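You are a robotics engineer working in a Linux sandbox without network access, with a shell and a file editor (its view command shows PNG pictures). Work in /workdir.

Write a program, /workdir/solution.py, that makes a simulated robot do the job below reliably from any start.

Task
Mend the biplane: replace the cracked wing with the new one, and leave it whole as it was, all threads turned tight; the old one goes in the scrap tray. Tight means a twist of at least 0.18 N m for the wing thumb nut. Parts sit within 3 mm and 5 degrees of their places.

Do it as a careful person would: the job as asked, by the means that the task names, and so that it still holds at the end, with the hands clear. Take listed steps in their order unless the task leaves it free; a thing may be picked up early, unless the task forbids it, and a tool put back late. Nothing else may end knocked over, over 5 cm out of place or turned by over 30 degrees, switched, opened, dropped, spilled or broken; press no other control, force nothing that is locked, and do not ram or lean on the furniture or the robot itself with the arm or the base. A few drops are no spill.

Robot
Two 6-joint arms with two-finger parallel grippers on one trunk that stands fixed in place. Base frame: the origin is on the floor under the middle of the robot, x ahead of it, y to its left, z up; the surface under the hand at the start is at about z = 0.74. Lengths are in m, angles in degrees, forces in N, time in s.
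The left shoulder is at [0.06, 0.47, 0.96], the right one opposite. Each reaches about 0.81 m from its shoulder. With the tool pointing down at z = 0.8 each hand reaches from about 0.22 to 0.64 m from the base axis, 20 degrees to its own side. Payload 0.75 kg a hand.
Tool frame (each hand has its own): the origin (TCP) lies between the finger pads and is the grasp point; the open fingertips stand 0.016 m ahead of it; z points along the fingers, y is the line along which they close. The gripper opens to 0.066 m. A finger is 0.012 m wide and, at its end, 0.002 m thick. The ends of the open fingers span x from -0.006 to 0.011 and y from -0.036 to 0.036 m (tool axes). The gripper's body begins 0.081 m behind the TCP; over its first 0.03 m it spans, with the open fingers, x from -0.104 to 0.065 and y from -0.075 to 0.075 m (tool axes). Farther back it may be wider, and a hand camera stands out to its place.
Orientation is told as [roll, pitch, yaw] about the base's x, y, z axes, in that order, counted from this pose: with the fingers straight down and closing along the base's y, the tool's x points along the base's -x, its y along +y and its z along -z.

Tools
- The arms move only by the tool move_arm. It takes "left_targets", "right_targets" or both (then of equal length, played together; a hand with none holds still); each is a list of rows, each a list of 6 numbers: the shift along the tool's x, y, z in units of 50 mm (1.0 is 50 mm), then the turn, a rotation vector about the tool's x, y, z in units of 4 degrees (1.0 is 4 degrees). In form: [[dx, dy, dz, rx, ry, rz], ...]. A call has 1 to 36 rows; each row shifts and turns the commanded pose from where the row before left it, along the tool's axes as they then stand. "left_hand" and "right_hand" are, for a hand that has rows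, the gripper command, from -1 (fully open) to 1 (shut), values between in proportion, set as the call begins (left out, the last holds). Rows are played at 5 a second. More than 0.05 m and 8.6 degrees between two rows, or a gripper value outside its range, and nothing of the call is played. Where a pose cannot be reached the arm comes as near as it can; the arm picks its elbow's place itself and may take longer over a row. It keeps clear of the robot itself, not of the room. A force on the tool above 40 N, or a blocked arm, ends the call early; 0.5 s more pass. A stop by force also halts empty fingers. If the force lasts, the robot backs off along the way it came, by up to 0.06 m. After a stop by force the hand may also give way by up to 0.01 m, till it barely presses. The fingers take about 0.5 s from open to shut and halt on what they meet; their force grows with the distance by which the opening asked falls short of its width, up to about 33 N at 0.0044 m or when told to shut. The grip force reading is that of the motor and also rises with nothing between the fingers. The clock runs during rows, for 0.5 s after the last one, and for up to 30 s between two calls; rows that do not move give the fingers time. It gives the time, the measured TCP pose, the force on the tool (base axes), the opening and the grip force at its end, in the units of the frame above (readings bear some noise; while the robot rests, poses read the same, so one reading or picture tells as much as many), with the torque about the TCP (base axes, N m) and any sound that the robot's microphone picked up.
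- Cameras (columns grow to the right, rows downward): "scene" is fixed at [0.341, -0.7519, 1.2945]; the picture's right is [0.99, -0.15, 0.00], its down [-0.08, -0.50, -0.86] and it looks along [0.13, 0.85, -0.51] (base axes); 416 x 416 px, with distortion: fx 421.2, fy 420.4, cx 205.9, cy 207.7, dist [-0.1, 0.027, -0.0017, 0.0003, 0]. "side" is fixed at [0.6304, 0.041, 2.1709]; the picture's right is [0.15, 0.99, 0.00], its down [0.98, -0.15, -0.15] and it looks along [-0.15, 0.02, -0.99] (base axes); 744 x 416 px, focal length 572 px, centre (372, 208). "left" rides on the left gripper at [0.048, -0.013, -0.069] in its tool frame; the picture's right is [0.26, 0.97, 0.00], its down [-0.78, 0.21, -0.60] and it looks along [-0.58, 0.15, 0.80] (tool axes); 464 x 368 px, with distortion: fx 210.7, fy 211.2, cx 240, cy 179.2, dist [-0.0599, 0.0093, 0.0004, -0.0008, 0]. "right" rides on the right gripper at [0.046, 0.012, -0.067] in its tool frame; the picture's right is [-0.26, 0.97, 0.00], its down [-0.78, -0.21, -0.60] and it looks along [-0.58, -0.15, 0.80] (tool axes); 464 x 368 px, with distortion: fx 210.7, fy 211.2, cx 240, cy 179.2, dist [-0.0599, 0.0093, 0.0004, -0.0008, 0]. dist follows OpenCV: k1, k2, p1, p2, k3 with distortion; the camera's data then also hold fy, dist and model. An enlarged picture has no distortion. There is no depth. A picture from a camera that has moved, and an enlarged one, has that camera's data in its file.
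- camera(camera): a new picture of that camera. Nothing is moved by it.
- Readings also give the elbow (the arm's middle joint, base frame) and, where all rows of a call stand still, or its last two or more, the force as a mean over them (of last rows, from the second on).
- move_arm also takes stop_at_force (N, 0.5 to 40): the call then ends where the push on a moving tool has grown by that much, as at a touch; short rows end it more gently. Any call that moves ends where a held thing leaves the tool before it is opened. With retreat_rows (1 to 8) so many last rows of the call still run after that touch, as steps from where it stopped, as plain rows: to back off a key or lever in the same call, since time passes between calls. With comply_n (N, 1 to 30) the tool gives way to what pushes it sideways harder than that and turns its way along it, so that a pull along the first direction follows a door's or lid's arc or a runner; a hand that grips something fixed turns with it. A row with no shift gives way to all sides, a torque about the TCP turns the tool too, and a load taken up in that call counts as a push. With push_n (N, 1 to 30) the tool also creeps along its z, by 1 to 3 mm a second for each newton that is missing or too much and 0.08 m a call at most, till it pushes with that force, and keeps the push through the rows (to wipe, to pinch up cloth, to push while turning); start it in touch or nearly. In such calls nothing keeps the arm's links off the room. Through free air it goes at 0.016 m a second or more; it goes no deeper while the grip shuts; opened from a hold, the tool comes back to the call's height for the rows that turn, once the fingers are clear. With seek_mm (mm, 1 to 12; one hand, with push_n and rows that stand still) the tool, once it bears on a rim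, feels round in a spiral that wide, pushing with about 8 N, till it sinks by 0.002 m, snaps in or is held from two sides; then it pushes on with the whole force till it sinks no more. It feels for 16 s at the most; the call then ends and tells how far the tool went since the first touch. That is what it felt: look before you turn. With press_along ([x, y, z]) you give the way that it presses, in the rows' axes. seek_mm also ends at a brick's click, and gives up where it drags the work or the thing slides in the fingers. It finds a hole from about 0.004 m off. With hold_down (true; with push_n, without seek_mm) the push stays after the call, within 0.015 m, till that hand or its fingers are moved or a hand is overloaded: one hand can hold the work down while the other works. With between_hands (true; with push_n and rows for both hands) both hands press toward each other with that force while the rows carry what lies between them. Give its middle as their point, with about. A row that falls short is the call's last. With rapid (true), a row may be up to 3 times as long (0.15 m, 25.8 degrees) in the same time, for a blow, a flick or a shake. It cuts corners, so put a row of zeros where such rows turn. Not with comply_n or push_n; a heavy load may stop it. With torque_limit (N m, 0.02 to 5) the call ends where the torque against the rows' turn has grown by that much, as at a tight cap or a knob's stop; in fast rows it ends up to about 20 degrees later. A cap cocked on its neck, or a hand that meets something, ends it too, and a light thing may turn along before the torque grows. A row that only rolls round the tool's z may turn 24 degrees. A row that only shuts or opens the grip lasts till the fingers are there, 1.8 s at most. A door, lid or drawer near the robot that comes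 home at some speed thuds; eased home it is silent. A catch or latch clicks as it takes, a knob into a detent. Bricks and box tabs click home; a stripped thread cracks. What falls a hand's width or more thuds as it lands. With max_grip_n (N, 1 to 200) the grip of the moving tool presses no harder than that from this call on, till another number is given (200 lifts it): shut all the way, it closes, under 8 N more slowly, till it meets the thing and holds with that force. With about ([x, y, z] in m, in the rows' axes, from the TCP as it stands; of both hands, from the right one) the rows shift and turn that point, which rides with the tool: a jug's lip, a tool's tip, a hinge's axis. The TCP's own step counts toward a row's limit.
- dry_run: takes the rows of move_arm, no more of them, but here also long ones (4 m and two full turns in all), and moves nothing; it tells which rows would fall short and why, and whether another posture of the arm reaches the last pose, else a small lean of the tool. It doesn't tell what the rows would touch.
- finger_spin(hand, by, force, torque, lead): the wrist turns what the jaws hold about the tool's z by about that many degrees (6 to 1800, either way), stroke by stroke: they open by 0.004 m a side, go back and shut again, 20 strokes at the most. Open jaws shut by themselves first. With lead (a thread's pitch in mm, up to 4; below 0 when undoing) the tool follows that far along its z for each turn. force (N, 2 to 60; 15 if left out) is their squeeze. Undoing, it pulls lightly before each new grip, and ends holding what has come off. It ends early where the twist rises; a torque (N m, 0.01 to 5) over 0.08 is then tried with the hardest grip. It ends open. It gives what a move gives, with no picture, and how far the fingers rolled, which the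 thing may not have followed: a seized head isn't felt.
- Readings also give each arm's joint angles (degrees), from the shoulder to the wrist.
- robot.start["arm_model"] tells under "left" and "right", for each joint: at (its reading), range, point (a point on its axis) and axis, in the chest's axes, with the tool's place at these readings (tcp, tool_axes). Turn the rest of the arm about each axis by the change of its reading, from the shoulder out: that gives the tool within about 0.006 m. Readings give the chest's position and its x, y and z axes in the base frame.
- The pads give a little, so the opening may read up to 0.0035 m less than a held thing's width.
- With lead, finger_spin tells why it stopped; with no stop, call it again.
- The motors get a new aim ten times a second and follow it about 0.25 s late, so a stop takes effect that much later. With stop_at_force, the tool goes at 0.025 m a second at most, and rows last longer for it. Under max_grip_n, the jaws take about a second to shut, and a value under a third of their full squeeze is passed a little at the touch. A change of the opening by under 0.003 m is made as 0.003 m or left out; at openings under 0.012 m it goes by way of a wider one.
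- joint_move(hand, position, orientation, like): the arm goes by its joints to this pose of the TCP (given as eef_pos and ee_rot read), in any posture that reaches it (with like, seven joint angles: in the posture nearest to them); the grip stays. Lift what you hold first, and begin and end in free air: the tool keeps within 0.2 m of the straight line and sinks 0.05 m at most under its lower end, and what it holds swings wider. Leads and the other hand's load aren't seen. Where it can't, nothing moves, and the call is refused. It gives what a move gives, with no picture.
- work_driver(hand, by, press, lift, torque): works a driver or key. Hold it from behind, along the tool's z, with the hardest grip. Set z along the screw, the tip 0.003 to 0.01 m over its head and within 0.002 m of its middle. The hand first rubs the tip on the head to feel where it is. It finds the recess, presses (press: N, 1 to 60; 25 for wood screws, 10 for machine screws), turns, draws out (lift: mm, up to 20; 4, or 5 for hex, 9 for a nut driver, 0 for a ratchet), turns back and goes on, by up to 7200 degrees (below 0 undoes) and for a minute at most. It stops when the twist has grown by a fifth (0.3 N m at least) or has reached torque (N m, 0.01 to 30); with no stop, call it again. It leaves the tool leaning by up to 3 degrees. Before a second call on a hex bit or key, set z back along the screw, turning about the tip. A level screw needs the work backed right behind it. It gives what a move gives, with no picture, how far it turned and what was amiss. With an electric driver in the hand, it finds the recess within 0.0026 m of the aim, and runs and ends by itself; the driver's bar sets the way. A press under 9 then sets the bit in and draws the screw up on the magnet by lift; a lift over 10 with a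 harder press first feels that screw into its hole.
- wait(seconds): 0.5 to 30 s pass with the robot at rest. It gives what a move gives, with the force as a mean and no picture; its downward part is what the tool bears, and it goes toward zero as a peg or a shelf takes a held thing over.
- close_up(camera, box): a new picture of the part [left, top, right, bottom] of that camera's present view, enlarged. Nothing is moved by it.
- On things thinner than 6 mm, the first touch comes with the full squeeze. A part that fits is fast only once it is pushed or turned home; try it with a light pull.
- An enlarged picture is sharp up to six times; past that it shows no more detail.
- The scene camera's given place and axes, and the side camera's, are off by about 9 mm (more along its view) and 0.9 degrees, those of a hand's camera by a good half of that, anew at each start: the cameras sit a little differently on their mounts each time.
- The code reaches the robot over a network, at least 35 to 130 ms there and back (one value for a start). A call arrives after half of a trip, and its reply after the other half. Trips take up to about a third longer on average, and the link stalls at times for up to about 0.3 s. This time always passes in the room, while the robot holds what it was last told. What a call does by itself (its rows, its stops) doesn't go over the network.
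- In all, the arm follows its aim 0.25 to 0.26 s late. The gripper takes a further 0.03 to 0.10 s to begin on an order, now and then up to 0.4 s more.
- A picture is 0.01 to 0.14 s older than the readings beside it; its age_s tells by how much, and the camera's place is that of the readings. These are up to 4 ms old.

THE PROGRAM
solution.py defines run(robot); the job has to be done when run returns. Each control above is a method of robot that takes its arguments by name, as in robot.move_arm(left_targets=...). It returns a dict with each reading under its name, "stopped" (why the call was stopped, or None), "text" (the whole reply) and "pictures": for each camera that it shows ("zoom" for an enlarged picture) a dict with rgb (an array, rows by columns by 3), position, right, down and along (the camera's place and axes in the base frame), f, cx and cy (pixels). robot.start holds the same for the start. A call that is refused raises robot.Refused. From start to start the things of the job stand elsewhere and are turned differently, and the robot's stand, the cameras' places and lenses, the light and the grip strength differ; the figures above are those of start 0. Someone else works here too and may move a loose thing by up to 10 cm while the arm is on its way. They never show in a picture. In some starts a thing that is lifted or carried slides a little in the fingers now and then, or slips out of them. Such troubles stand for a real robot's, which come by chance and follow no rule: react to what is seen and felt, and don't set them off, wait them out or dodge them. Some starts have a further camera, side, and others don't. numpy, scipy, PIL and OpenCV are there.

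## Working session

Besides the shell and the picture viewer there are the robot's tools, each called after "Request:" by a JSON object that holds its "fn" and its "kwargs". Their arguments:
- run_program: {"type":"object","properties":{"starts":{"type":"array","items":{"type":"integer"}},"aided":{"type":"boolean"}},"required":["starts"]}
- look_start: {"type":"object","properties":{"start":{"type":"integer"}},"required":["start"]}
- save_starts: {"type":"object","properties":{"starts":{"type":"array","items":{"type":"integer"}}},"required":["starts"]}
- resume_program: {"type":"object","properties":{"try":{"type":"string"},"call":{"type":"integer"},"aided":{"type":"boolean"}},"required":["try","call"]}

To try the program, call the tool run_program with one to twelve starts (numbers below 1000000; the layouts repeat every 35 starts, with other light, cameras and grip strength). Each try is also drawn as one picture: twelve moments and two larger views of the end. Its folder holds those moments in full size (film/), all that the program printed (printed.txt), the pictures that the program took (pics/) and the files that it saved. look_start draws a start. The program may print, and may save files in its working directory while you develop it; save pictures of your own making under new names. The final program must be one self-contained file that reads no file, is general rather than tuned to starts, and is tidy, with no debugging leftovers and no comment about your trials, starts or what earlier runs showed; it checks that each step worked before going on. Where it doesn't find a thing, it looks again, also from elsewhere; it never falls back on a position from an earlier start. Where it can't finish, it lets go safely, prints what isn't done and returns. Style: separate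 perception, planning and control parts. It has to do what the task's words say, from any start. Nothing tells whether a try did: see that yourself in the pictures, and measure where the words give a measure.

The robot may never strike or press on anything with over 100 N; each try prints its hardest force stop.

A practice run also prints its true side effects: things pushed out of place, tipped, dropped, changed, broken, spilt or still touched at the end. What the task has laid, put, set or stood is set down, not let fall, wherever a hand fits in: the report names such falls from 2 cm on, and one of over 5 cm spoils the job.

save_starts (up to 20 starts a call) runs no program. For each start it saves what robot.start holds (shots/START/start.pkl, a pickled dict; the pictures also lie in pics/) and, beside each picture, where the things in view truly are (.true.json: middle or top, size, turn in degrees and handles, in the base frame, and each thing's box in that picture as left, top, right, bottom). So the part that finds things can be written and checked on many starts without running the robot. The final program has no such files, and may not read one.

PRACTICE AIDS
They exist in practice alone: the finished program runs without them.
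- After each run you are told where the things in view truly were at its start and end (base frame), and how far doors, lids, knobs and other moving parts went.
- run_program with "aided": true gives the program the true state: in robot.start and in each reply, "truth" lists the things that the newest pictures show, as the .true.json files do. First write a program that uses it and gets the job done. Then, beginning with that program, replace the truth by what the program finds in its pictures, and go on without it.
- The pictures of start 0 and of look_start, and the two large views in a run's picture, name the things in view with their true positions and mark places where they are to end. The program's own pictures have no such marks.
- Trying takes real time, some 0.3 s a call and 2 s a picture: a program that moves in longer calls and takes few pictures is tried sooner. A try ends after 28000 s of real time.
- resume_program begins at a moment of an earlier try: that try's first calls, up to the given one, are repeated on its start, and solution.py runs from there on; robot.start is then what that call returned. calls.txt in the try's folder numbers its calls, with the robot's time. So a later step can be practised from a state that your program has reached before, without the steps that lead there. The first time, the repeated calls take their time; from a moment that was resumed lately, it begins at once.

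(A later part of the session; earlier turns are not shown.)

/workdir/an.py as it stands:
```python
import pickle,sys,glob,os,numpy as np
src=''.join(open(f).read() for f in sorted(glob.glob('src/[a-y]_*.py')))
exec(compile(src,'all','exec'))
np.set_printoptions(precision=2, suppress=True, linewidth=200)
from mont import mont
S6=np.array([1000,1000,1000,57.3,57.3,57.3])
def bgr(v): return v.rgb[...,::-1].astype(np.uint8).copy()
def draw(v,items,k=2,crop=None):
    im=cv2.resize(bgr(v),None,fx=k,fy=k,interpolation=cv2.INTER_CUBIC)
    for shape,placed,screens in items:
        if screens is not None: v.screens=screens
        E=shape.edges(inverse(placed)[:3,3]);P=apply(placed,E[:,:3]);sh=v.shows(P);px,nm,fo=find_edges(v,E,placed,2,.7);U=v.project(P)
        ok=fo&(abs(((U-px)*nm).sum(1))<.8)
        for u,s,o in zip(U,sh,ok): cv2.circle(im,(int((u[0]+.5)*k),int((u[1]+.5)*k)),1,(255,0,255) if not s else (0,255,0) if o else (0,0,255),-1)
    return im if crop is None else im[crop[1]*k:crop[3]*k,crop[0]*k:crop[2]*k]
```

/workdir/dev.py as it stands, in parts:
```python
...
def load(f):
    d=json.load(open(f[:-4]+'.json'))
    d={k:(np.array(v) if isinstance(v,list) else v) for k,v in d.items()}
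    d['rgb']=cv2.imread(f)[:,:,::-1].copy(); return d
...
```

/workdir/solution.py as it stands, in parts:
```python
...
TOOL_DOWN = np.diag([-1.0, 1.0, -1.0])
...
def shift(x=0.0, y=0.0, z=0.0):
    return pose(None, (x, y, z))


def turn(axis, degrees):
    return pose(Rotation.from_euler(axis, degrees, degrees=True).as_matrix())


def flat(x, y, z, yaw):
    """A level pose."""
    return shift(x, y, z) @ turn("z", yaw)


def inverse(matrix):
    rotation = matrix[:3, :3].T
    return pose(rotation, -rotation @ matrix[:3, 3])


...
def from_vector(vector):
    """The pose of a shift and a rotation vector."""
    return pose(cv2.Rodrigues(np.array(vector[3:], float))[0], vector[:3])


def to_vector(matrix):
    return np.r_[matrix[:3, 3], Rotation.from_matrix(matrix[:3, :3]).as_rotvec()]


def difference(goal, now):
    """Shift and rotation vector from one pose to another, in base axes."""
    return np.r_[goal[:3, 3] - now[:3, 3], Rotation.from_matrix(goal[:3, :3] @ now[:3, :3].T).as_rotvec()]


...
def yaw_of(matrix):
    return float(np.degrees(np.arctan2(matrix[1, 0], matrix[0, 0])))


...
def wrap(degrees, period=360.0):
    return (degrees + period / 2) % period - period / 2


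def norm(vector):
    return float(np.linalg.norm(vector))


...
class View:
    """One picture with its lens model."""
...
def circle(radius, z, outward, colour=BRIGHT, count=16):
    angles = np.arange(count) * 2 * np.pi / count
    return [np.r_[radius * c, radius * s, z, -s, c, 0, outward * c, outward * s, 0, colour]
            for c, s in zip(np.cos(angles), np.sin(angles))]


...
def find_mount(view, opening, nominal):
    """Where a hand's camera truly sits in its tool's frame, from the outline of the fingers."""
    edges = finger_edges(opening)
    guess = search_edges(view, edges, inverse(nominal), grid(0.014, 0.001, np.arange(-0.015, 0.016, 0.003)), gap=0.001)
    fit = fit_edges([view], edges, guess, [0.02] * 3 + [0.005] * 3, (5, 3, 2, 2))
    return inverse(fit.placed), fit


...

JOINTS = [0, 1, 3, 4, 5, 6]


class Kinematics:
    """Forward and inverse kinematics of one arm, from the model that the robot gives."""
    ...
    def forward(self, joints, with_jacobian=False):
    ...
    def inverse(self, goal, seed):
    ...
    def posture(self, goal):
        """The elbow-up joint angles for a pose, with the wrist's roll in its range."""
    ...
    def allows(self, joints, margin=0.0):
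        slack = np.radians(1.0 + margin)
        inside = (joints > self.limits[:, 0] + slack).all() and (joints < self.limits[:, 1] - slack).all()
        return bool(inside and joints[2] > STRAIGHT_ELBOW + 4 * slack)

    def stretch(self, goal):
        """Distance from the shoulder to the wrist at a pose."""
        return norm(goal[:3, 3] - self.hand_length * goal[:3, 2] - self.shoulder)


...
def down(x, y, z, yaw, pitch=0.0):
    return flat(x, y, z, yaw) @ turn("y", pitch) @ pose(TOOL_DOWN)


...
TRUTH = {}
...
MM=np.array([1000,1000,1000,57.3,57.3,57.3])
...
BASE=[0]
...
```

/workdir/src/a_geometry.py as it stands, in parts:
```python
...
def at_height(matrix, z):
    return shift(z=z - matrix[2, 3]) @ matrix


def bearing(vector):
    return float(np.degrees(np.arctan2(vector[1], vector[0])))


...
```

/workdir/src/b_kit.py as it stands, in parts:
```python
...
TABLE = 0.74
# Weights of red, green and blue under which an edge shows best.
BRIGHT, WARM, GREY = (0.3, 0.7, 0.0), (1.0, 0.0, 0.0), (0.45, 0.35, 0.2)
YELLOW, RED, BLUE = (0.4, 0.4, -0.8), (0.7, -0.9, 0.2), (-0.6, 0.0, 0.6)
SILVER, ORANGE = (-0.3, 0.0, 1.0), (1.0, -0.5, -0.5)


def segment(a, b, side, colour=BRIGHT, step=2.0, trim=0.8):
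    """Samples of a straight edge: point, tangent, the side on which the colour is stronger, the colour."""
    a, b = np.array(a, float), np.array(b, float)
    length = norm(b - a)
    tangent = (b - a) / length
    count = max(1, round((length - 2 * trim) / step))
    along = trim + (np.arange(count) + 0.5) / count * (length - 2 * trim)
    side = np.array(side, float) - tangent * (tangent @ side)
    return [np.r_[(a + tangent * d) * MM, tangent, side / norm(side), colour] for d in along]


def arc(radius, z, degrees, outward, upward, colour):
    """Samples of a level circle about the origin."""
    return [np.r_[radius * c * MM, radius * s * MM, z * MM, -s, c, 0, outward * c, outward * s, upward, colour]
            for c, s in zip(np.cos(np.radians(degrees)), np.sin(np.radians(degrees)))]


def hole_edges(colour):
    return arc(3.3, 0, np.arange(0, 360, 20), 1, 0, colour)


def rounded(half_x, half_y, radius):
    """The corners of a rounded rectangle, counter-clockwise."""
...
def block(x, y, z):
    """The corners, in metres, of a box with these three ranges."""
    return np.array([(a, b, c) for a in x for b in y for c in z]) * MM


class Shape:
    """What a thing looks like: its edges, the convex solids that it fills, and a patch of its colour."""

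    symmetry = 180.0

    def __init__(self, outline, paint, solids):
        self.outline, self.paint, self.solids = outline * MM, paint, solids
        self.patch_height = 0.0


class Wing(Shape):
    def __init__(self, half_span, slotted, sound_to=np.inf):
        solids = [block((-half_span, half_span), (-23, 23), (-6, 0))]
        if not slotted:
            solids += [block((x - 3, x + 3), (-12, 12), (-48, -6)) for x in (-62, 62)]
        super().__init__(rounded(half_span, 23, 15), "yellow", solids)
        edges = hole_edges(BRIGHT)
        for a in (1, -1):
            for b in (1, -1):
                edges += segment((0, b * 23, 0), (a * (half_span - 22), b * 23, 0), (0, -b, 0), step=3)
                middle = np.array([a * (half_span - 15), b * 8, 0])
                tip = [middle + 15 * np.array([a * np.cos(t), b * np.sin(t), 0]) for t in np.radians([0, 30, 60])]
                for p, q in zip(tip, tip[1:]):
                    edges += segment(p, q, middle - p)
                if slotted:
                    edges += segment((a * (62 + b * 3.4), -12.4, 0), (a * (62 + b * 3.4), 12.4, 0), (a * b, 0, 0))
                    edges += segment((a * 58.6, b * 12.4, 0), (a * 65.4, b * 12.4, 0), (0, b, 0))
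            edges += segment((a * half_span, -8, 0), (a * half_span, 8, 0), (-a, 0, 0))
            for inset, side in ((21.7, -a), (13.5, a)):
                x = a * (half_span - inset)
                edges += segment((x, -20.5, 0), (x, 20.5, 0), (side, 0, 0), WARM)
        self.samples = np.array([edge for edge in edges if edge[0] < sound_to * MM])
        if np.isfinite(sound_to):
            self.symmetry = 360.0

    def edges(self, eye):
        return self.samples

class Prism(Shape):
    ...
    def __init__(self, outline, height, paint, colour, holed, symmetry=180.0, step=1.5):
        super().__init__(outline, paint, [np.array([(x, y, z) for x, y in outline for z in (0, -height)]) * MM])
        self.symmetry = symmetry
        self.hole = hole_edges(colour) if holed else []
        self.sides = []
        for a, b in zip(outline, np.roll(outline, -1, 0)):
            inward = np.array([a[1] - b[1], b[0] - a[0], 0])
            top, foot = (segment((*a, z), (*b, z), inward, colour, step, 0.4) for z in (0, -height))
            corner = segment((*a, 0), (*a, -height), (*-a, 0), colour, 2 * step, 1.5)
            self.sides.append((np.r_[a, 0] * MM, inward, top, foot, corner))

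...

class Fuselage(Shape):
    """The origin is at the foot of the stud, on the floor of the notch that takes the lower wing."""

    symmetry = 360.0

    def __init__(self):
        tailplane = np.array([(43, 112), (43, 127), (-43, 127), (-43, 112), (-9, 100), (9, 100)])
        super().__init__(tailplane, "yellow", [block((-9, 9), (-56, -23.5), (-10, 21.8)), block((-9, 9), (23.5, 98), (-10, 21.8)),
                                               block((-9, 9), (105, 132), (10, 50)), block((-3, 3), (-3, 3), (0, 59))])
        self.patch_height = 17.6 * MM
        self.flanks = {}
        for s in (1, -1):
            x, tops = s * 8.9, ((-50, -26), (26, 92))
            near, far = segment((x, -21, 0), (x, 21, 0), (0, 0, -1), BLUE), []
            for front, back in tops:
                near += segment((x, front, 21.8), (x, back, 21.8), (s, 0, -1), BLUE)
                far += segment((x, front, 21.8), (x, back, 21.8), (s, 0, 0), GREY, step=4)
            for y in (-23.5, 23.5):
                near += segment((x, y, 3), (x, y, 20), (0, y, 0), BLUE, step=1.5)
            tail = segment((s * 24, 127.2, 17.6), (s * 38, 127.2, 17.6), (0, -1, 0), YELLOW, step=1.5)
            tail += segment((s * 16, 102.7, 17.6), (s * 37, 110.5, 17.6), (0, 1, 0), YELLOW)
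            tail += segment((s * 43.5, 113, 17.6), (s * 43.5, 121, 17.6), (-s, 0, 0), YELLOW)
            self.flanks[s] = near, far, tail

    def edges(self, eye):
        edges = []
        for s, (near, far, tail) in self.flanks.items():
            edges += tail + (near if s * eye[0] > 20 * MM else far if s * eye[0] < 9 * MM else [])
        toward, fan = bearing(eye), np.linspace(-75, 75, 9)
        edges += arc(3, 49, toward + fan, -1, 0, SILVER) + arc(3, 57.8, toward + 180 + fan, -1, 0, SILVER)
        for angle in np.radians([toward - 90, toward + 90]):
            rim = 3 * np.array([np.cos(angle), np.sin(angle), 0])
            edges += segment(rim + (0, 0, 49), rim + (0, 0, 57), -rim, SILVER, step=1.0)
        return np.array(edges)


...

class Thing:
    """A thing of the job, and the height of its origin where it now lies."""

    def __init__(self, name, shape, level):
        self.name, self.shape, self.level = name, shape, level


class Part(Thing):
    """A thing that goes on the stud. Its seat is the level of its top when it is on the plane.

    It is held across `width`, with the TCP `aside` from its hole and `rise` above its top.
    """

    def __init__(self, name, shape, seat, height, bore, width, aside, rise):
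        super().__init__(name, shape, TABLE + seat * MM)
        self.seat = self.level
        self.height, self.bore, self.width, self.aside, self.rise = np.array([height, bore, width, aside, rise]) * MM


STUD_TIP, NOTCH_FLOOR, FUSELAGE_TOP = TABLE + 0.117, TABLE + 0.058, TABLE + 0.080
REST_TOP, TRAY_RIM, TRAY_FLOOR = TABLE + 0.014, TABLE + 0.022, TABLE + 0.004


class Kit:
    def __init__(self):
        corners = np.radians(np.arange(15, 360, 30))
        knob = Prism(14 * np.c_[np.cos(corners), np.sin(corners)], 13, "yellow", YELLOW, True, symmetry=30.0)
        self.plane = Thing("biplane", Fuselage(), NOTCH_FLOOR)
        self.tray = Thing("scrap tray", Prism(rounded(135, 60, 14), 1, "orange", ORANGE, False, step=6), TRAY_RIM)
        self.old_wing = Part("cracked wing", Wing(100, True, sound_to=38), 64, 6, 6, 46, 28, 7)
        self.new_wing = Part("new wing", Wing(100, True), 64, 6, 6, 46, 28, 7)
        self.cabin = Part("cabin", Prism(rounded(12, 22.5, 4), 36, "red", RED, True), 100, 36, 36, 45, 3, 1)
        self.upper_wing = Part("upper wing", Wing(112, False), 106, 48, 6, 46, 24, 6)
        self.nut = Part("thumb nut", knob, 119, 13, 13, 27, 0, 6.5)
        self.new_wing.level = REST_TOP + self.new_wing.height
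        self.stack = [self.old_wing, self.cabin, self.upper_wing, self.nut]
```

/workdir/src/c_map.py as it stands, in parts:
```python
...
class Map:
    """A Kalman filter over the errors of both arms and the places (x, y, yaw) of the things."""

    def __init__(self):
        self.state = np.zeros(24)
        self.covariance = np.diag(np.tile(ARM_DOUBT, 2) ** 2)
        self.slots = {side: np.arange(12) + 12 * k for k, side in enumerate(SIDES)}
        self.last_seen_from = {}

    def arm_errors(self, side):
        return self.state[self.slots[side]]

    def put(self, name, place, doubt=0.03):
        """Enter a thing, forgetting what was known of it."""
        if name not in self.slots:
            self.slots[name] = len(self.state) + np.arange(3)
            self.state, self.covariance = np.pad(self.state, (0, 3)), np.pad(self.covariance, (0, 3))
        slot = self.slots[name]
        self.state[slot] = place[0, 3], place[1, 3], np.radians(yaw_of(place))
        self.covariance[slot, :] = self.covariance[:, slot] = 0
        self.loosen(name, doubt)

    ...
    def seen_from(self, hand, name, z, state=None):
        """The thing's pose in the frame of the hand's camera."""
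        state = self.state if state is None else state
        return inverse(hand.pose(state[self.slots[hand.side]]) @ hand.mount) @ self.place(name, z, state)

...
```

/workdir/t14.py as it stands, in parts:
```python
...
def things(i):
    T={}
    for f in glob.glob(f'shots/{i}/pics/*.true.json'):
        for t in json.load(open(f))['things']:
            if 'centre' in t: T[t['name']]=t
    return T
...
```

```bash
cd /workdir && python3 - <<'E'
s=open('src/b_kit.py').read()
a=s.index('class Shape:');b=s.index('class Fuselage(Shape)')
s=s[:a]+'''def outline_edges(outline, colour, step, z=0.0):
    """Samples of each side of a level, counter-clockwise polygon."""
    return [segment((*a, z), (*b, z), (a[1] - b[1], b[0] - a[0], 0), colour, step, 0.4)
            for a, b in zip(outline, np.roll(outline, -1, 0))]


def prism(outline, height):
    return np.array([(x, y, z) for x, y in outline for z in (0, -height)]) * MM


class Shape:
    """What a thing looks like: a level patch of its paint, the convex solids that it fills, and its edges."""

    def __init__(self, paint, patch, solids, samples=(), symmetry=180.0, patch_height=0.0):
        self.paint, self.patch, self.patch_height = paint, patch * MM, patch_height * MM
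        self.solids, self.samples, self.symmetry = solids, np.array(samples), symmetry

    def edges(self, eye):
        """The edges that show from this point."""
        return self.samples


def wing_shape(half_span, strutted, cracked_at=np.inf):
    edges = hole_edges(3.3, YELLOW)
    for a in (1, -1):
        for b in (1, -1):
            edges += segment((0, b * 23, 0), (a * (half_span - 22), b * 23, 0), (0, -b, 0), YELLOW, step=3)
            middle = np.array([a * (half_span - 15), b * 8, 0])
            tip = [middle + 15 * np.array([a * np.cos(t), b * np.sin(t), 0]) for t in np.radians([0, 30, 60])]
            for p, q in zip(tip, tip[1:]):
                edges += segment(p, q, middle - p, YELLOW)
            if not strutted:
                edges += segment((a * (62 + b * 3.4), -12.4, 0), (a * (62 + b * 3.4), 12.4, 0), (a * b, 0, 0), YELLOW)
                edges += segment((a * 58.6, b * 12.4, 0), (a * 65.4, b * 12.4, 0), (0, b, 0), YELLOW)
        edges += segment((a * half_span, -8, 0), (a * half_span, 8, 0), (-a, 0, 0), YELLOW)
        for inset, side in ((21.7, -a), (13.5, a)):
            x = a * (half_span - inset)
            edges += segment((x, -20.5, 0), (x, 20.5, 0), (side, 0, 0), YELLOW)
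    solids = [block((-half_span, half_span), (-23, 23), (-6, 0))]
    solids += [block((x - 3, x + 3), (-12, 12), (-48, -6)) for x in (-62, 62) if strutted]
    return Shape("yellow", rounded(half_span, 23, 15), solids, [edge for edge in edges if edge[0] < cracked_at * MM],
                 symmetry=360.0 if np.isfinite(cracked_at) else 180.0)


def nut_shape():
    angles = np.radians(np.arange(0, 360, 30))
    knob = 14.05 * np.c_[np.cos(angles), np.sin(angles)]
    edges = sum(outline_edges(knob, YELLOW, 1.6), hole_edges(3.15, YELLOW))
    return Shape("yellow", knob, [prism(knob, 9)], edges, symmetry=30.0)


def tray_shape():
    rim = rounded(135, 60, 14)
    return Shape("orange", rim, [], sum(outline_edges(rim, ORANGE, 6), []))


class Cabin(Shape):
    """A block with a rounded top edge, known by its silhouette."""

    FILLET = 1.7 * MM

    def __init__(self):
        outline = rounded(12.1, 22.65, 4.1)
        super().__init__("red", outline, [prism(outline, 36)], hole_edges(3.0, RED, z=-1.6))
        self.tops, self.feet = (outline_edges(outline, RED, 1.5, z) for z in (0, -36))
        self.corners = [segment((*p, 0), (*p, -36), (*-p, 0), RED, 3, 3) for p in outline]

    def edges(self, eye):
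        facing = [(eye - side[0][:3]) @ side[0][6:9] < 0 for side in self.tops]
        tops, others = [], list(self.samples)
        for k, faces_eye in enumerate(facing):
            tops += [] if faces_eye else self.tops[k]
            others += (self.feet[k] if faces_eye else []) + (self.corners[k] if faces_eye != facing[k - 1] else [])
        tops = np.array(tops)
        outward = np.cross(tops[:, 3:6], eye - tops[:, :3])
        tops[:, :3] += self.FILLET * (tops[:, 6:9] - (0, 0, 1) + outward / np.linalg.norm(outward, axis=1)[:, None])
        return np.vstack([tops, others])


'''+s[b:]
s=s.replace('''def hole_edges(colour):
    return arc(3.3, 0, np.arange(0, 360, 20), 1, 0, colour)''','''def hole_edges(radius, colour, z=0.0):
    return arc(radius, z, np.arange(0, 360, 20), 1, colour)''')
s=s.replace('def arc(radius, z, degrees, outward, upward, colour):','def arc(radius, z, degrees, outward, colour):').replace('outward * s, upward, colour]','outward * s, 0, colour]').replace('-1, 0, SILVER)','-1, SILVER)')
s=s.replace('''BRIGHT, WARM, GREY = (0.3, 0.7, 0.0), (1.0, 0.0, 0.0), (0.45, 0.35, 0.2)
YELLOW, RED, BLUE = (0.4, 0.4, -0.8), (0.7, -0.9, 0.2), (-0.6, 0.0, 0.6)
SILVER, ORANGE = (-0.3, 0.0, 1.0), (1.0, -0.5, -0.5)''','''YELLOW, RED, BLUE = (0.4, 0.4, -0.8), (0.7, -0.9, 0.2), (-0.6, 0.0, 0.6)
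SILVER, ORANGE, GREY = (-0.3, 0.0, 1.0), (1.0, -0.5, -0.5), (0.45, 0.35, 0.2)''').replace('colour=BRIGHT, step','colour, step')
a=s.index('    symmetry = 360.0\n\n    def __init__(self):\n        tailplane');b=s.index('        self.flanks = {}')
s=s[:a]+'''    def __init__(self):
        tailplane = np.array([(43, 112), (43, 127), (-43, 127), (-43, 112), (-9, 100), (9, 100)])
        solids = [block((-9, 9), (-56, -23.5), (-10, 21.8)), block((-9, 9), (23.5, 98), (-10, 21.8)),
                  block((-9, 9), (105, 132), (10, 50)), block((-3, 3), (-3, 3), (0, 59))]
        super().__init__("yellow", tailplane, solids, symmetry=360.0, patch_height=17.6)
'''+s[b:]
a=s.index('class Thing:')
s=s[:a]+'''class Thing:
    """A thing of the job, with the height of its origin and the thing, if any, on which it is mounted."""

    def __init__(self, name, shape, level):
        self.name, self.shape, self.level, self.carrier = name, shape, level, None


class Part(Thing):
    """A thing that goes on the stud, with its top at `seat` above the table and a hole `bore` long.

    It is held across `width`, with the TCP `aside` from its hole and `rise` above its top.
    """

    def __init__(self, name, shape, seat, height, bore, width, aside, rise):
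        super().__init__(name, shape, TABLE + seat * MM)
        self.seat = self.level
        self.height, self.bore, self.width, self.aside, self.rise = np.array([height, bore, width, aside, rise]) * MM


STUD_TIP, NOTCH_FLOOR, FUSELAGE_TOP = TABLE + 0.117, TABLE + 0.058, TABLE + 0.080
REST_TOP, TRAY_RIM, TRAY_FLOOR = TABLE + 0.014, TABLE + 0.022, TABLE + 0.004


class Kit:
    def __init__(self):
        self.plane = Thing("biplane", Fuselage(), NOTCH_FLOOR)
        self.tray = Thing("scrap tray", tray_shape(), TRAY_RIM)
        self.old_wing = Part("cracked wing", wing_shape(100, False, cracked_at=38), 64, 6, 6, 46, 28, 7)
        self.new_wing = Part("new wing", wing_shape(100, False), 64, 6, 6, 46, 28, 7)
        self.cabin = Part("cabin", Cabin(), 100, 36, 36, 45, 3, 1)
        self.upper_wing = Part("upper wing", wing_shape(112, True), 106, 48, 6, 46, 24, 6)
        self.nut = Part("thumb nut", nut_shape(), 119, 13, 13, 28, 0, 6.5)
        self.parts = [self.old_wing, self.new_wing, self.cabin, self.upper_wing, self.nut]
        self.new_wing.level = REST_TOP + self.new_wing.height
        for part in (self.old_wing, self.cabin, self.upper_wing, self.nut):
            part.carrier = self.plane

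    def mounted(self):
        """The parts on the plane, from the bottom up."""
        return [part for part in self.parts if part.carrier is self.plane]


'''
open('src/b_kit.py','w').write(s)
E
rm src/c_map.py; cat > src/d_map.py <<'E'
# =============================================================================
# Perception: where the things are, and how far the arms' readings are off
# =============================================================================

SIDES = ("left", "right")
ARM_DOUBT = np.r_[np.radians([0.7, 1.0, 1.2, 2.0, 2.0, 2.0]), [0.0008] * 3, np.radians([0.5, 0.5, 0.5])]
SIGHTING_NOISE = np.r_[[0.00025] * 3, np.radians([0.15, 0.15, 0.1])]
DRIFT_PER_METRE = 0.25


class Map:
    """A Kalman filter over the errors of both arms and the places (x, y, yaw) of the things.

    The place of a mounted part counts from the thing that carries it.
    """

    def __init__(self, things):
        self.slots = {side: np.arange(12) + 12 * k for k, side in enumerate(SIDES)}
        self.slots.update({thing: np.arange(3) + 24 + 3 * k for k, thing in enumerate(things)})
        self.state = np.zeros(24 + 3 * len(things))
        self.covariance = np.diag(np.r_[ARM_DOUBT, ARM_DOUBT, np.zeros(3 * len(things))] ** 2)
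        self.known, self.last_seen_from = [], {}

    def arm_errors(self, side):
        return self.state[self.slots[side]]

    def put(self, thing, place, doubt=0.03, yaw_doubt=15.0):
        """Enter a thing, forgetting what was known of it."""
        slot = self.slots[thing]
        self.state[slot] = place[0, 3], place[1, 3], np.radians(yaw_of(place))
        self.covariance[slot, :] = self.covariance[:, slot] = 0
        self.loosen(thing, doubt, yaw_doubt)
        if thing not in self.known:
            self.known.append(thing)

    def forget(self, thing):
        if thing in self.known:
            self.known.remove(thing)

    def loosen(self, thing, doubt, yaw_doubt):
        """The thing may have shifted and turned by about this much."""
        slot = self.slots[thing]
        self.covariance[slot, slot] += np.array([doubt, doubt, np.radians(yaw_doubt)]) ** 2

    def offset(self, thing, state=None):
        x, y, yaw = (self.state if state is None else state)[self.slots[thing]]
        return flat(x, y, 0.0, np.degrees(yaw))

    def place(self, thing, state=None):
        base = self.offset(thing.carrier, state) if thing.carrier else np.eye(4)
        return base @ self.offset(thing, state) @ shift(z=thing.level)

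    def seen_from(self, hand, thing, state=None):
        """The thing's pose in the frame of the hand's camera."""
        state = self.state if state is None else state
        return inverse(hand.pose(state[self.slots[hand.side]]) @ hand.mount) @ self.place(thing, state)

    def drift(self, hand):
        """An arm's errors change as it goes to another posture."""
        arm, here = self.slots[hand.side], hand.read_pose()
        way = difference(here, self.last_seen_from.get(hand.side, here))
        self.last_seen_from[hand.side] = here
        self.covariance[arm, arm] += (ARM_DOUBT * DRIFT_PER_METRE * (norm(way[:3]) + 0.1 * norm(way[3:]))) ** 2

    def update(self, hand, thing, fit, most_surprise):
        """Take in a sighting of a level thing, unless it is too far from what was expected."""
        self.drift(hand)
        noise = np.linalg.inv(fit.information + np.eye(6)) + np.diag(SIGHTING_NOISE ** 2)
        involved = np.concatenate([self.slots[key] for key in (hand.side, thing, thing.carrier) if key])

        def miss(state):
            return to_vector(inverse(fit.placed) @ self.seen_from(hand, thing, state))

        state = self.state
        for _ in range(3):
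            error, jacobian = miss(state), np.zeros((6, len(state)))
            for k in involved:
                jacobian[:, k] = (miss(state + 1e-6 * np.eye(len(state))[k]) - error) / 1e-6
            innovation = -error - jacobian @ (self.state - state)
            spread = jacobian @ self.covariance @ jacobian.T + noise
            gain = self.covariance @ jacobian.T @ np.linalg.inv(spread)
            state = self.state + gain @ innovation
        surprise = innovation @ np.linalg.solve(spread, innovation)
        trace("update", thing.name, fit.matched, round(fit.share, 2), innovation * S6, round(surprise, 1))  #DEV
        if surprise > most_surprise:
            return False
        self.state, self.covariance = state, self.covariance - gain @ spread @ gain.T
        return True


E
python3 - <<'E'
a=open('/workdir/old/src1/d_arm0.py').read()
a=a.replace("JOINTS = [0, 1, 3, 4, 5, 6]\n","JOINTS = [0, 1, 3, 4, 5, 6]\nSTRAIGHT_ELBOW = np.radians(14.0)\n")
a=a[:a.index('    def stretch(')].rstrip()+'\n\n\n'
open('/workdir/src/g_arm.py','w').write(a)
E
cat > src/h_hand.py <<'E'
class Setback(Exception):
    """A step did not work."""


class Dropped(Setback):
    """A part has left the fingers."""


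class Link:
    """The connection to the robot; keeps the newest readings."""

    def __init__(self, robot):
        self.robot, self.start, self.readings = robot, robot.start, robot.start

    def call(self, name, **arguments):
        try:
            reply = getattr(self.robot, name)(**arguments)
        except self.robot.Refused as refusal:
            raise Setback(f"the robot refused {name}: {refusal}")
        if "left_eef_pos" in reply:
            self.readings = reply
        return reply

    def picture(self, camera):
        return View(self.call("camera", camera=camera)["pictures"][camera])


ROW_SHIFT, ROW_TURN = 0.049, np.radians(8.5)
OPEN = 0.066

# How far each joint trails its aim: by friction when it turns, and under the arm's weight.
FRICTION = np.radians([0.16, 0.8, 0.43, 0.2, 0.17, 0.16])
SAG = np.radians([0.0, -0.5, 0.1, 0.0, -0.17, 0.0])
JOINT_STIFFNESS = 220.0
TAP = np.array([0.0025, 0.0025, 0.006])


class Hand:
    """Moves one tool to true poses, through the errors of its readings and the friction of its joints."""

    def __init__(self, link, world, side):
        self.link, self.world, self.side = link, world, side
        self.arm = Kinematics(link.start, side)
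        self.aim = self.read_pose()
        self.sag = SAG.copy()
        self.load, self.load_pose = None, None
        self._joints = (None, None)
        view = View(link.start["pictures"][side])
        self.mount = find_mount(view, self.reading("width"), inverse(self.aim) @ view.given)

    def reading(self, name):
        return self.link.readings[f"{self.side}_{name}"]

    def read_pose(self):
        rotation = Rotation.from_euler("xyz", self.reading("ee_rot"), degrees=True).as_matrix()
        return pose(rotation @ TOOL_DOWN, self.reading("eef_pos"))

    def joints(self):
        if self._joints[0] is not self.link.readings:
            seed = np.radians(self.reading("joint angles"))[JOINTS]
            self._joints = (self.link.readings, self.arm.inverse(self.read_pose(), seed))
        return self._joints[1]

    def pose(self, errors=None, joints=None):
        """Where the tool truly is, as far as is known."""
        errors = self.world.arm_errors(self.side) if errors is None else errors
        joints = self.joints() if joints is None else joints
        return self.arm.forward(joints + errors[:6]) @ from_vector(errors[6:])

    def miss(self, goal):
        return difference(goal, self.pose())

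    def joints_for(self, goal):
        """The joint readings at which the tool truly has this pose."""
        errors = self.world.arm_errors(self.side)
        return self.arm.posture(goal @ inverse(from_vector(errors[6:]))) - errors[:6]

    def reaches(self, goal, margin=0.0):
        joints = self.joints_for(goal)
        return norm(difference(goal, self.pose(joints=joints))) < 1e-3 and self.arm.allows(joints, margin)

    def outward(self, point):
        """The level direction from the shoulder to a point."""
        return turn("z", bearing(point - self.arm.shoulder))[:3, 0]

    def within_reach(self, goal):
        """The pose, drawn toward the shoulder as far as it takes to reach it."""
        for distance in np.arange(0.0, 0.3, 0.01):
            nearer = shift(*-distance * self.outward(goal[:3, 3])) @ goal
            if self.reaches(nearer, margin=0.5):
                return nearer
        return goal

    def rows(self, aims):
        rows = []
        for aim in aims:
            start, step = self.aim, to_vector(inverse(self.aim) @ aim)
            parts = int(max(norm(step[:3]) / ROW_SHIFT, norm(step[3:]) / ROW_TURN)) + 1
            for k in range(1, parts + 1):
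                following = start @ from_vector(step * k / parts)
                row = to_vector(inverse(self.aim) @ following)
                rows.append([float(v) for v in np.r_[row[:3] / 0.05, np.degrees(row[3:]) / 4]])
                self.aim = following
        return rows

    def play(self, rows, **options):
        """Play rows; tells whether they ran to their end."""
        for first in range(0, len(rows), 36):
            try:
                reply = self.link.call("move_arm", **{f"{self.side}_targets": rows[first:first + 36]}, **options)
            except Setback:
                self.aim = self.command(self.joints())
                raise
            cut_short = bool(reply["stopped"]) or "out of reach" in reply["text"]
            if cut_short:
                trace("CUT", reply["stopped"], extra(reply))  #DEV
                self.aim = self.command(self.joints())
            if self.load and self.reading("width") < self.load.width - 8 * MM:
                raise Dropped(f"the {self.load.name} slipped out of the fingers")
            if cut_short:
                return False
        return True

    def command(self, joints, directions=0.0):
        """The aim that brings the joints to these angles when they turn in these directions."""
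        return self.arm.forward(joints + self.sag + FRICTION * directions)

    def path(self, target, step):
        """Joint angles along a straight line of the tool."""
        start = self.joints()
        ends = [self.arm.forward(joints)[:3, 3] for joints in (start, target)]
        turns = [self.arm.forward(start + (target - start) * t) for t in np.linspace(0, 1, 5)]
        angle = sum(norm(difference(a, b)[3:]) for a, b in zip(turns, turns[1:]))
        count = int(max(norm(ends[1] - ends[0]) / step, angle / np.radians(7.5))) + 1
        path = []
        for t in np.arange(count + 1) / count:
            blend = start + (target - start) * t
            path.append(self.arm.inverse(pose(self.arm.forward(blend)[:3, :3], ends[0] * (1 - t) + ends[1] * t), blend))
        return path

    def move(self, goal, step=0.03, free=True):
        """Go straight to a pose. A move that is not `free` may end against something."""
        if not self.reaches(goal):
            raise Setback(f"the {self.side} hand does not reach {goal[:3, 3].round(3)}")
        path = self.path(self.joints_for(goal), step)
        directions = [np.clip((b - a) * (len(path) - 1) / np.radians(0.15), -1, 1) for a, b in zip(path, path[1:])]
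        aims = [self.command(joints, way) for joints, way in zip(path[1:], directions)]
        complete = self.play(self.rows(aims + [aims[-1], self.command(path[-1])]))
        trace("move", self.side, goal[:3, 3] * 1000, self.miss(goal) * S6, self.reading("ft_force"))  #DEV
        if not complete or norm(self.miss(goal)[:3]) > 0.02:
            raise Setback(f"the {self.side} hand was held up on its way")
        if free:
            moved = abs(path[-1] - path[0]) > np.radians(1.0)
            self.sag += 0.3 * moved * np.clip(path[-1] - self.joints(), -0.01, 0.01)
            self.sag = np.clip(self.sag, SAG - np.radians(0.7), SAG + np.radians(0.7))

    def servo(self, goal, tolerance=0.4 * MM, rise=1.5 * MM, twist=0.8, tries=14):
        """Tap the arm through its joints' friction till the tool is at the goal; tells whether it got there."""
        axes = turn("z", bearing(goal[:3, 3] - self.arm.shoulder))[:3, :3]
        limits = np.array([tolerance, tolerance, rise])
        strength, before = np.ones(3), None
        for count in range(tries):
            miss = self.miss(goal)
            error = miss[:3] @ axes
            off = abs(error) > limits
            twisted = abs(miss[3:]).max() > np.radians(twist)
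            if not off.any() and not twisted:
                trace("servo", count, miss * S6)  #DEV
                return True
            if twisted or (abs(error) > limits + (2 * MM, 2 * MM, MM)).any():
                self.move(goal, free=False)
                before = None
                continue
            if before is not None:
                progress = (before - error) * np.sign(before) / np.maximum(abs(before), 1e-6)
                change = np.where(progress < 0.3, 1.25, np.where(progress > 1.5, 0.75, 1.0))
                strength *= np.where(abs(before) > limits, change, 1.0)
            tap = off * np.sign(error) * np.minimum((TAP + 1.5 * abs(error)) * strength, 3 * TAP)
            centre = self.command(self.joints())
            self.play(self.rows([shift(*(axes @ tap)) @ centre, centre]))
            before = error
        trace("servo FAILED", self.miss(goal) * S6)  #DEV
        return False

    def dip(self, depth):
        """Sink by the shoulder alone, which keeps the tool from straying sideways; it gives way to what it meets."""
        joints = self.joints()
        shoulder = np.eye(6)[1]
        angle = -depth / self.arm.forward(joints, True)[1][2, 1]
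        aims = [self.command(joints + shoulder * angle * t, shoulder * np.sign(angle)) for t in (0.0, 0.25, 0.5, 0.75, 1.0, 1.0)]
        self.play(self.rows(aims))

    def press(self, joints, force):
        """Lean straight down with about this force, from the posture of these joint angles."""
        _, jacobian = self.arm.forward(joints, True)
        lean = -jacobian[2] * force / JOINT_STIFFNESS * (0, 1, 1, 0, 0, 0)
        start = self.arm.inverse(self.aim, joints)
        self.play(self.rows([self.arm.forward(start + (joints + self.sag + lean - start) * t) for t in (1 / 3, 2 / 3, 1)]))

    def roll(self, degrees, rate=23.5, **options):
        """Turn the tool about its own axis, by `rate` degrees a row; tells whether it turned all the way."""
        count = int(abs(degrees) / rate) + 1
        self.aim = self.aim @ turn("z", degrees)
        return self.play([[0.0, 0.0, 0.0, 0.0, 0.0, degrees / count / 4]] * count, **options)

    def set_grip(self, width):
        self.play([[0.0] * 6], **{f"{self.side}_hand": float(np.clip(1 - 2 * width / OPEN, -1, 1))})


E
cat > src/z_dev.py <<'E'
import pickle, sys, time
np.set_printoptions(precision=2, suppress=True, linewidth=200)
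S6=np.array([1000,1000,1000,57.3,57.3,57.3])
LOG = []; BASE=[0]; TRUTH = {}
OUT = open('out.txt', 'w')
def trace(*a): print(len(LOG)+BASE[0], *a, file=OUT, flush=True)
_call = Link.call
def _logged(self, name, **k):
    r = _call(self, name, **k)
    LOG.append((len(LOG) + 1+BASE[0], name, k, dict(r), {a: b for a, b in self.readings.items() if a != 'pictures'}))
    for t in r.get('truth') or []:
        if 'centre' in t: TRUTH[t['name']] = t
    x=extra(r) if name=='move_arm' else ''
    if 'sound' in x.lower() or 'heard' in x.lower(): trace('TEXT',x)
    return r
Link.call = _logged
def truth(name):
    t = TRUTH[name]; return flat(t['centre'][0], t['centre'][1], t['foot_top_z'][1], t['yaw'])
def extra(r):
    return ' | '.join(l for l in r['text'].split('\n') if not l.startswith(('left_', 'right_', 'chest', 'time', 'left joints', 'right joints')))
def tt(*names): trace('   truth',[(n,TRUTH[n]['centre'],TRUTH[n]['yaw'],TRUTH[n]['tilt']) for n in names or TRUTH if n in TRUTH])
def show(h, t=''):
    r = h.link.readings; s = h.side
    trace(t, 't', r['time'], r[s+'_eef_pos'], r[s+'_ee_rot'], 'F', r[s+'_ft_force'], 'T', r[s+'_torque'], 'w', r[s+'_width'], r[s+'_finger_force'], r['stopped'] or '')
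def run(robot):
    for t in robot.start.get('truth', []):
        if 'centre' in t: TRUTH[t['name']] = t
    try: experiment(robot)
    except Exception:
        import traceback; trace(traceback.format_exc()); print('EXC')
    finally: pickle.dump((robot.start, LOG), open('log.pkl', 'wb'))
E
cat > build.sh <<'E'
cat src/[a-z]_*.py blob.txt e.py > solution.py
E
cat >> an.py <<'E'
def trace(*a):
    if VERBOSE[0]: print(*a)
VERBOSE=[True]
def extra(r): return ''
E
cat > e.py <<'E'
def experiment(robot):
    link=Link(robot);K=Kit();W=Map([K.plane,K.tray]+K.parts);L,R=Hand(link,W,'left'),Hand(link,W,'right')
    def up(h): h.move(h.within_reach(at_height(h.pose(),max(1.05,h.pose()[2,3]))))
    up(R);R.move(down(.30,-.30,1.08,0));link.picture('right');R.move(down(.33,-.30,1.08,0,-22));link.picture('right');R.move(down(.30,-.50,1.08,0));link.picture('right')
    up(L)
    for g in (down(.28,.10,1.08,0),down(.31,.10,1.08,0,-22),down(.31,.48,1.08,0,-22),down(.28,.48,1.08,0)):
        L.move(L.within_reach(g));link.picture('left')
    link.picture('scene')
    U=truth('upper wing');P=flat(U[0,3],U[1,3],.95,wrap(yaw_of(U),180))
    L.move(L.within_reach(P@down(0,0,.1,0)));L.move(L.within_reach(P@down(0,0,0,0)));link.picture('left')
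    L.move(L.within_reach(P@down(0,0,-.03,-50)));link.picture('left')
    if 'new wing' in TRUTH:
        U=truth('new wing');P=flat(U[0,3],U[1,3],.93,wrap(yaw_of(U),180));L.move(L.within_reach(P@down(0,0,0,0)));L.move(L.within_reach(P@down(0.028,0,-.07,0)));link.picture('left')
E
sh build.sh; python3 -c "import solution" && rm -f out.txt
```

```text
(no output)
```

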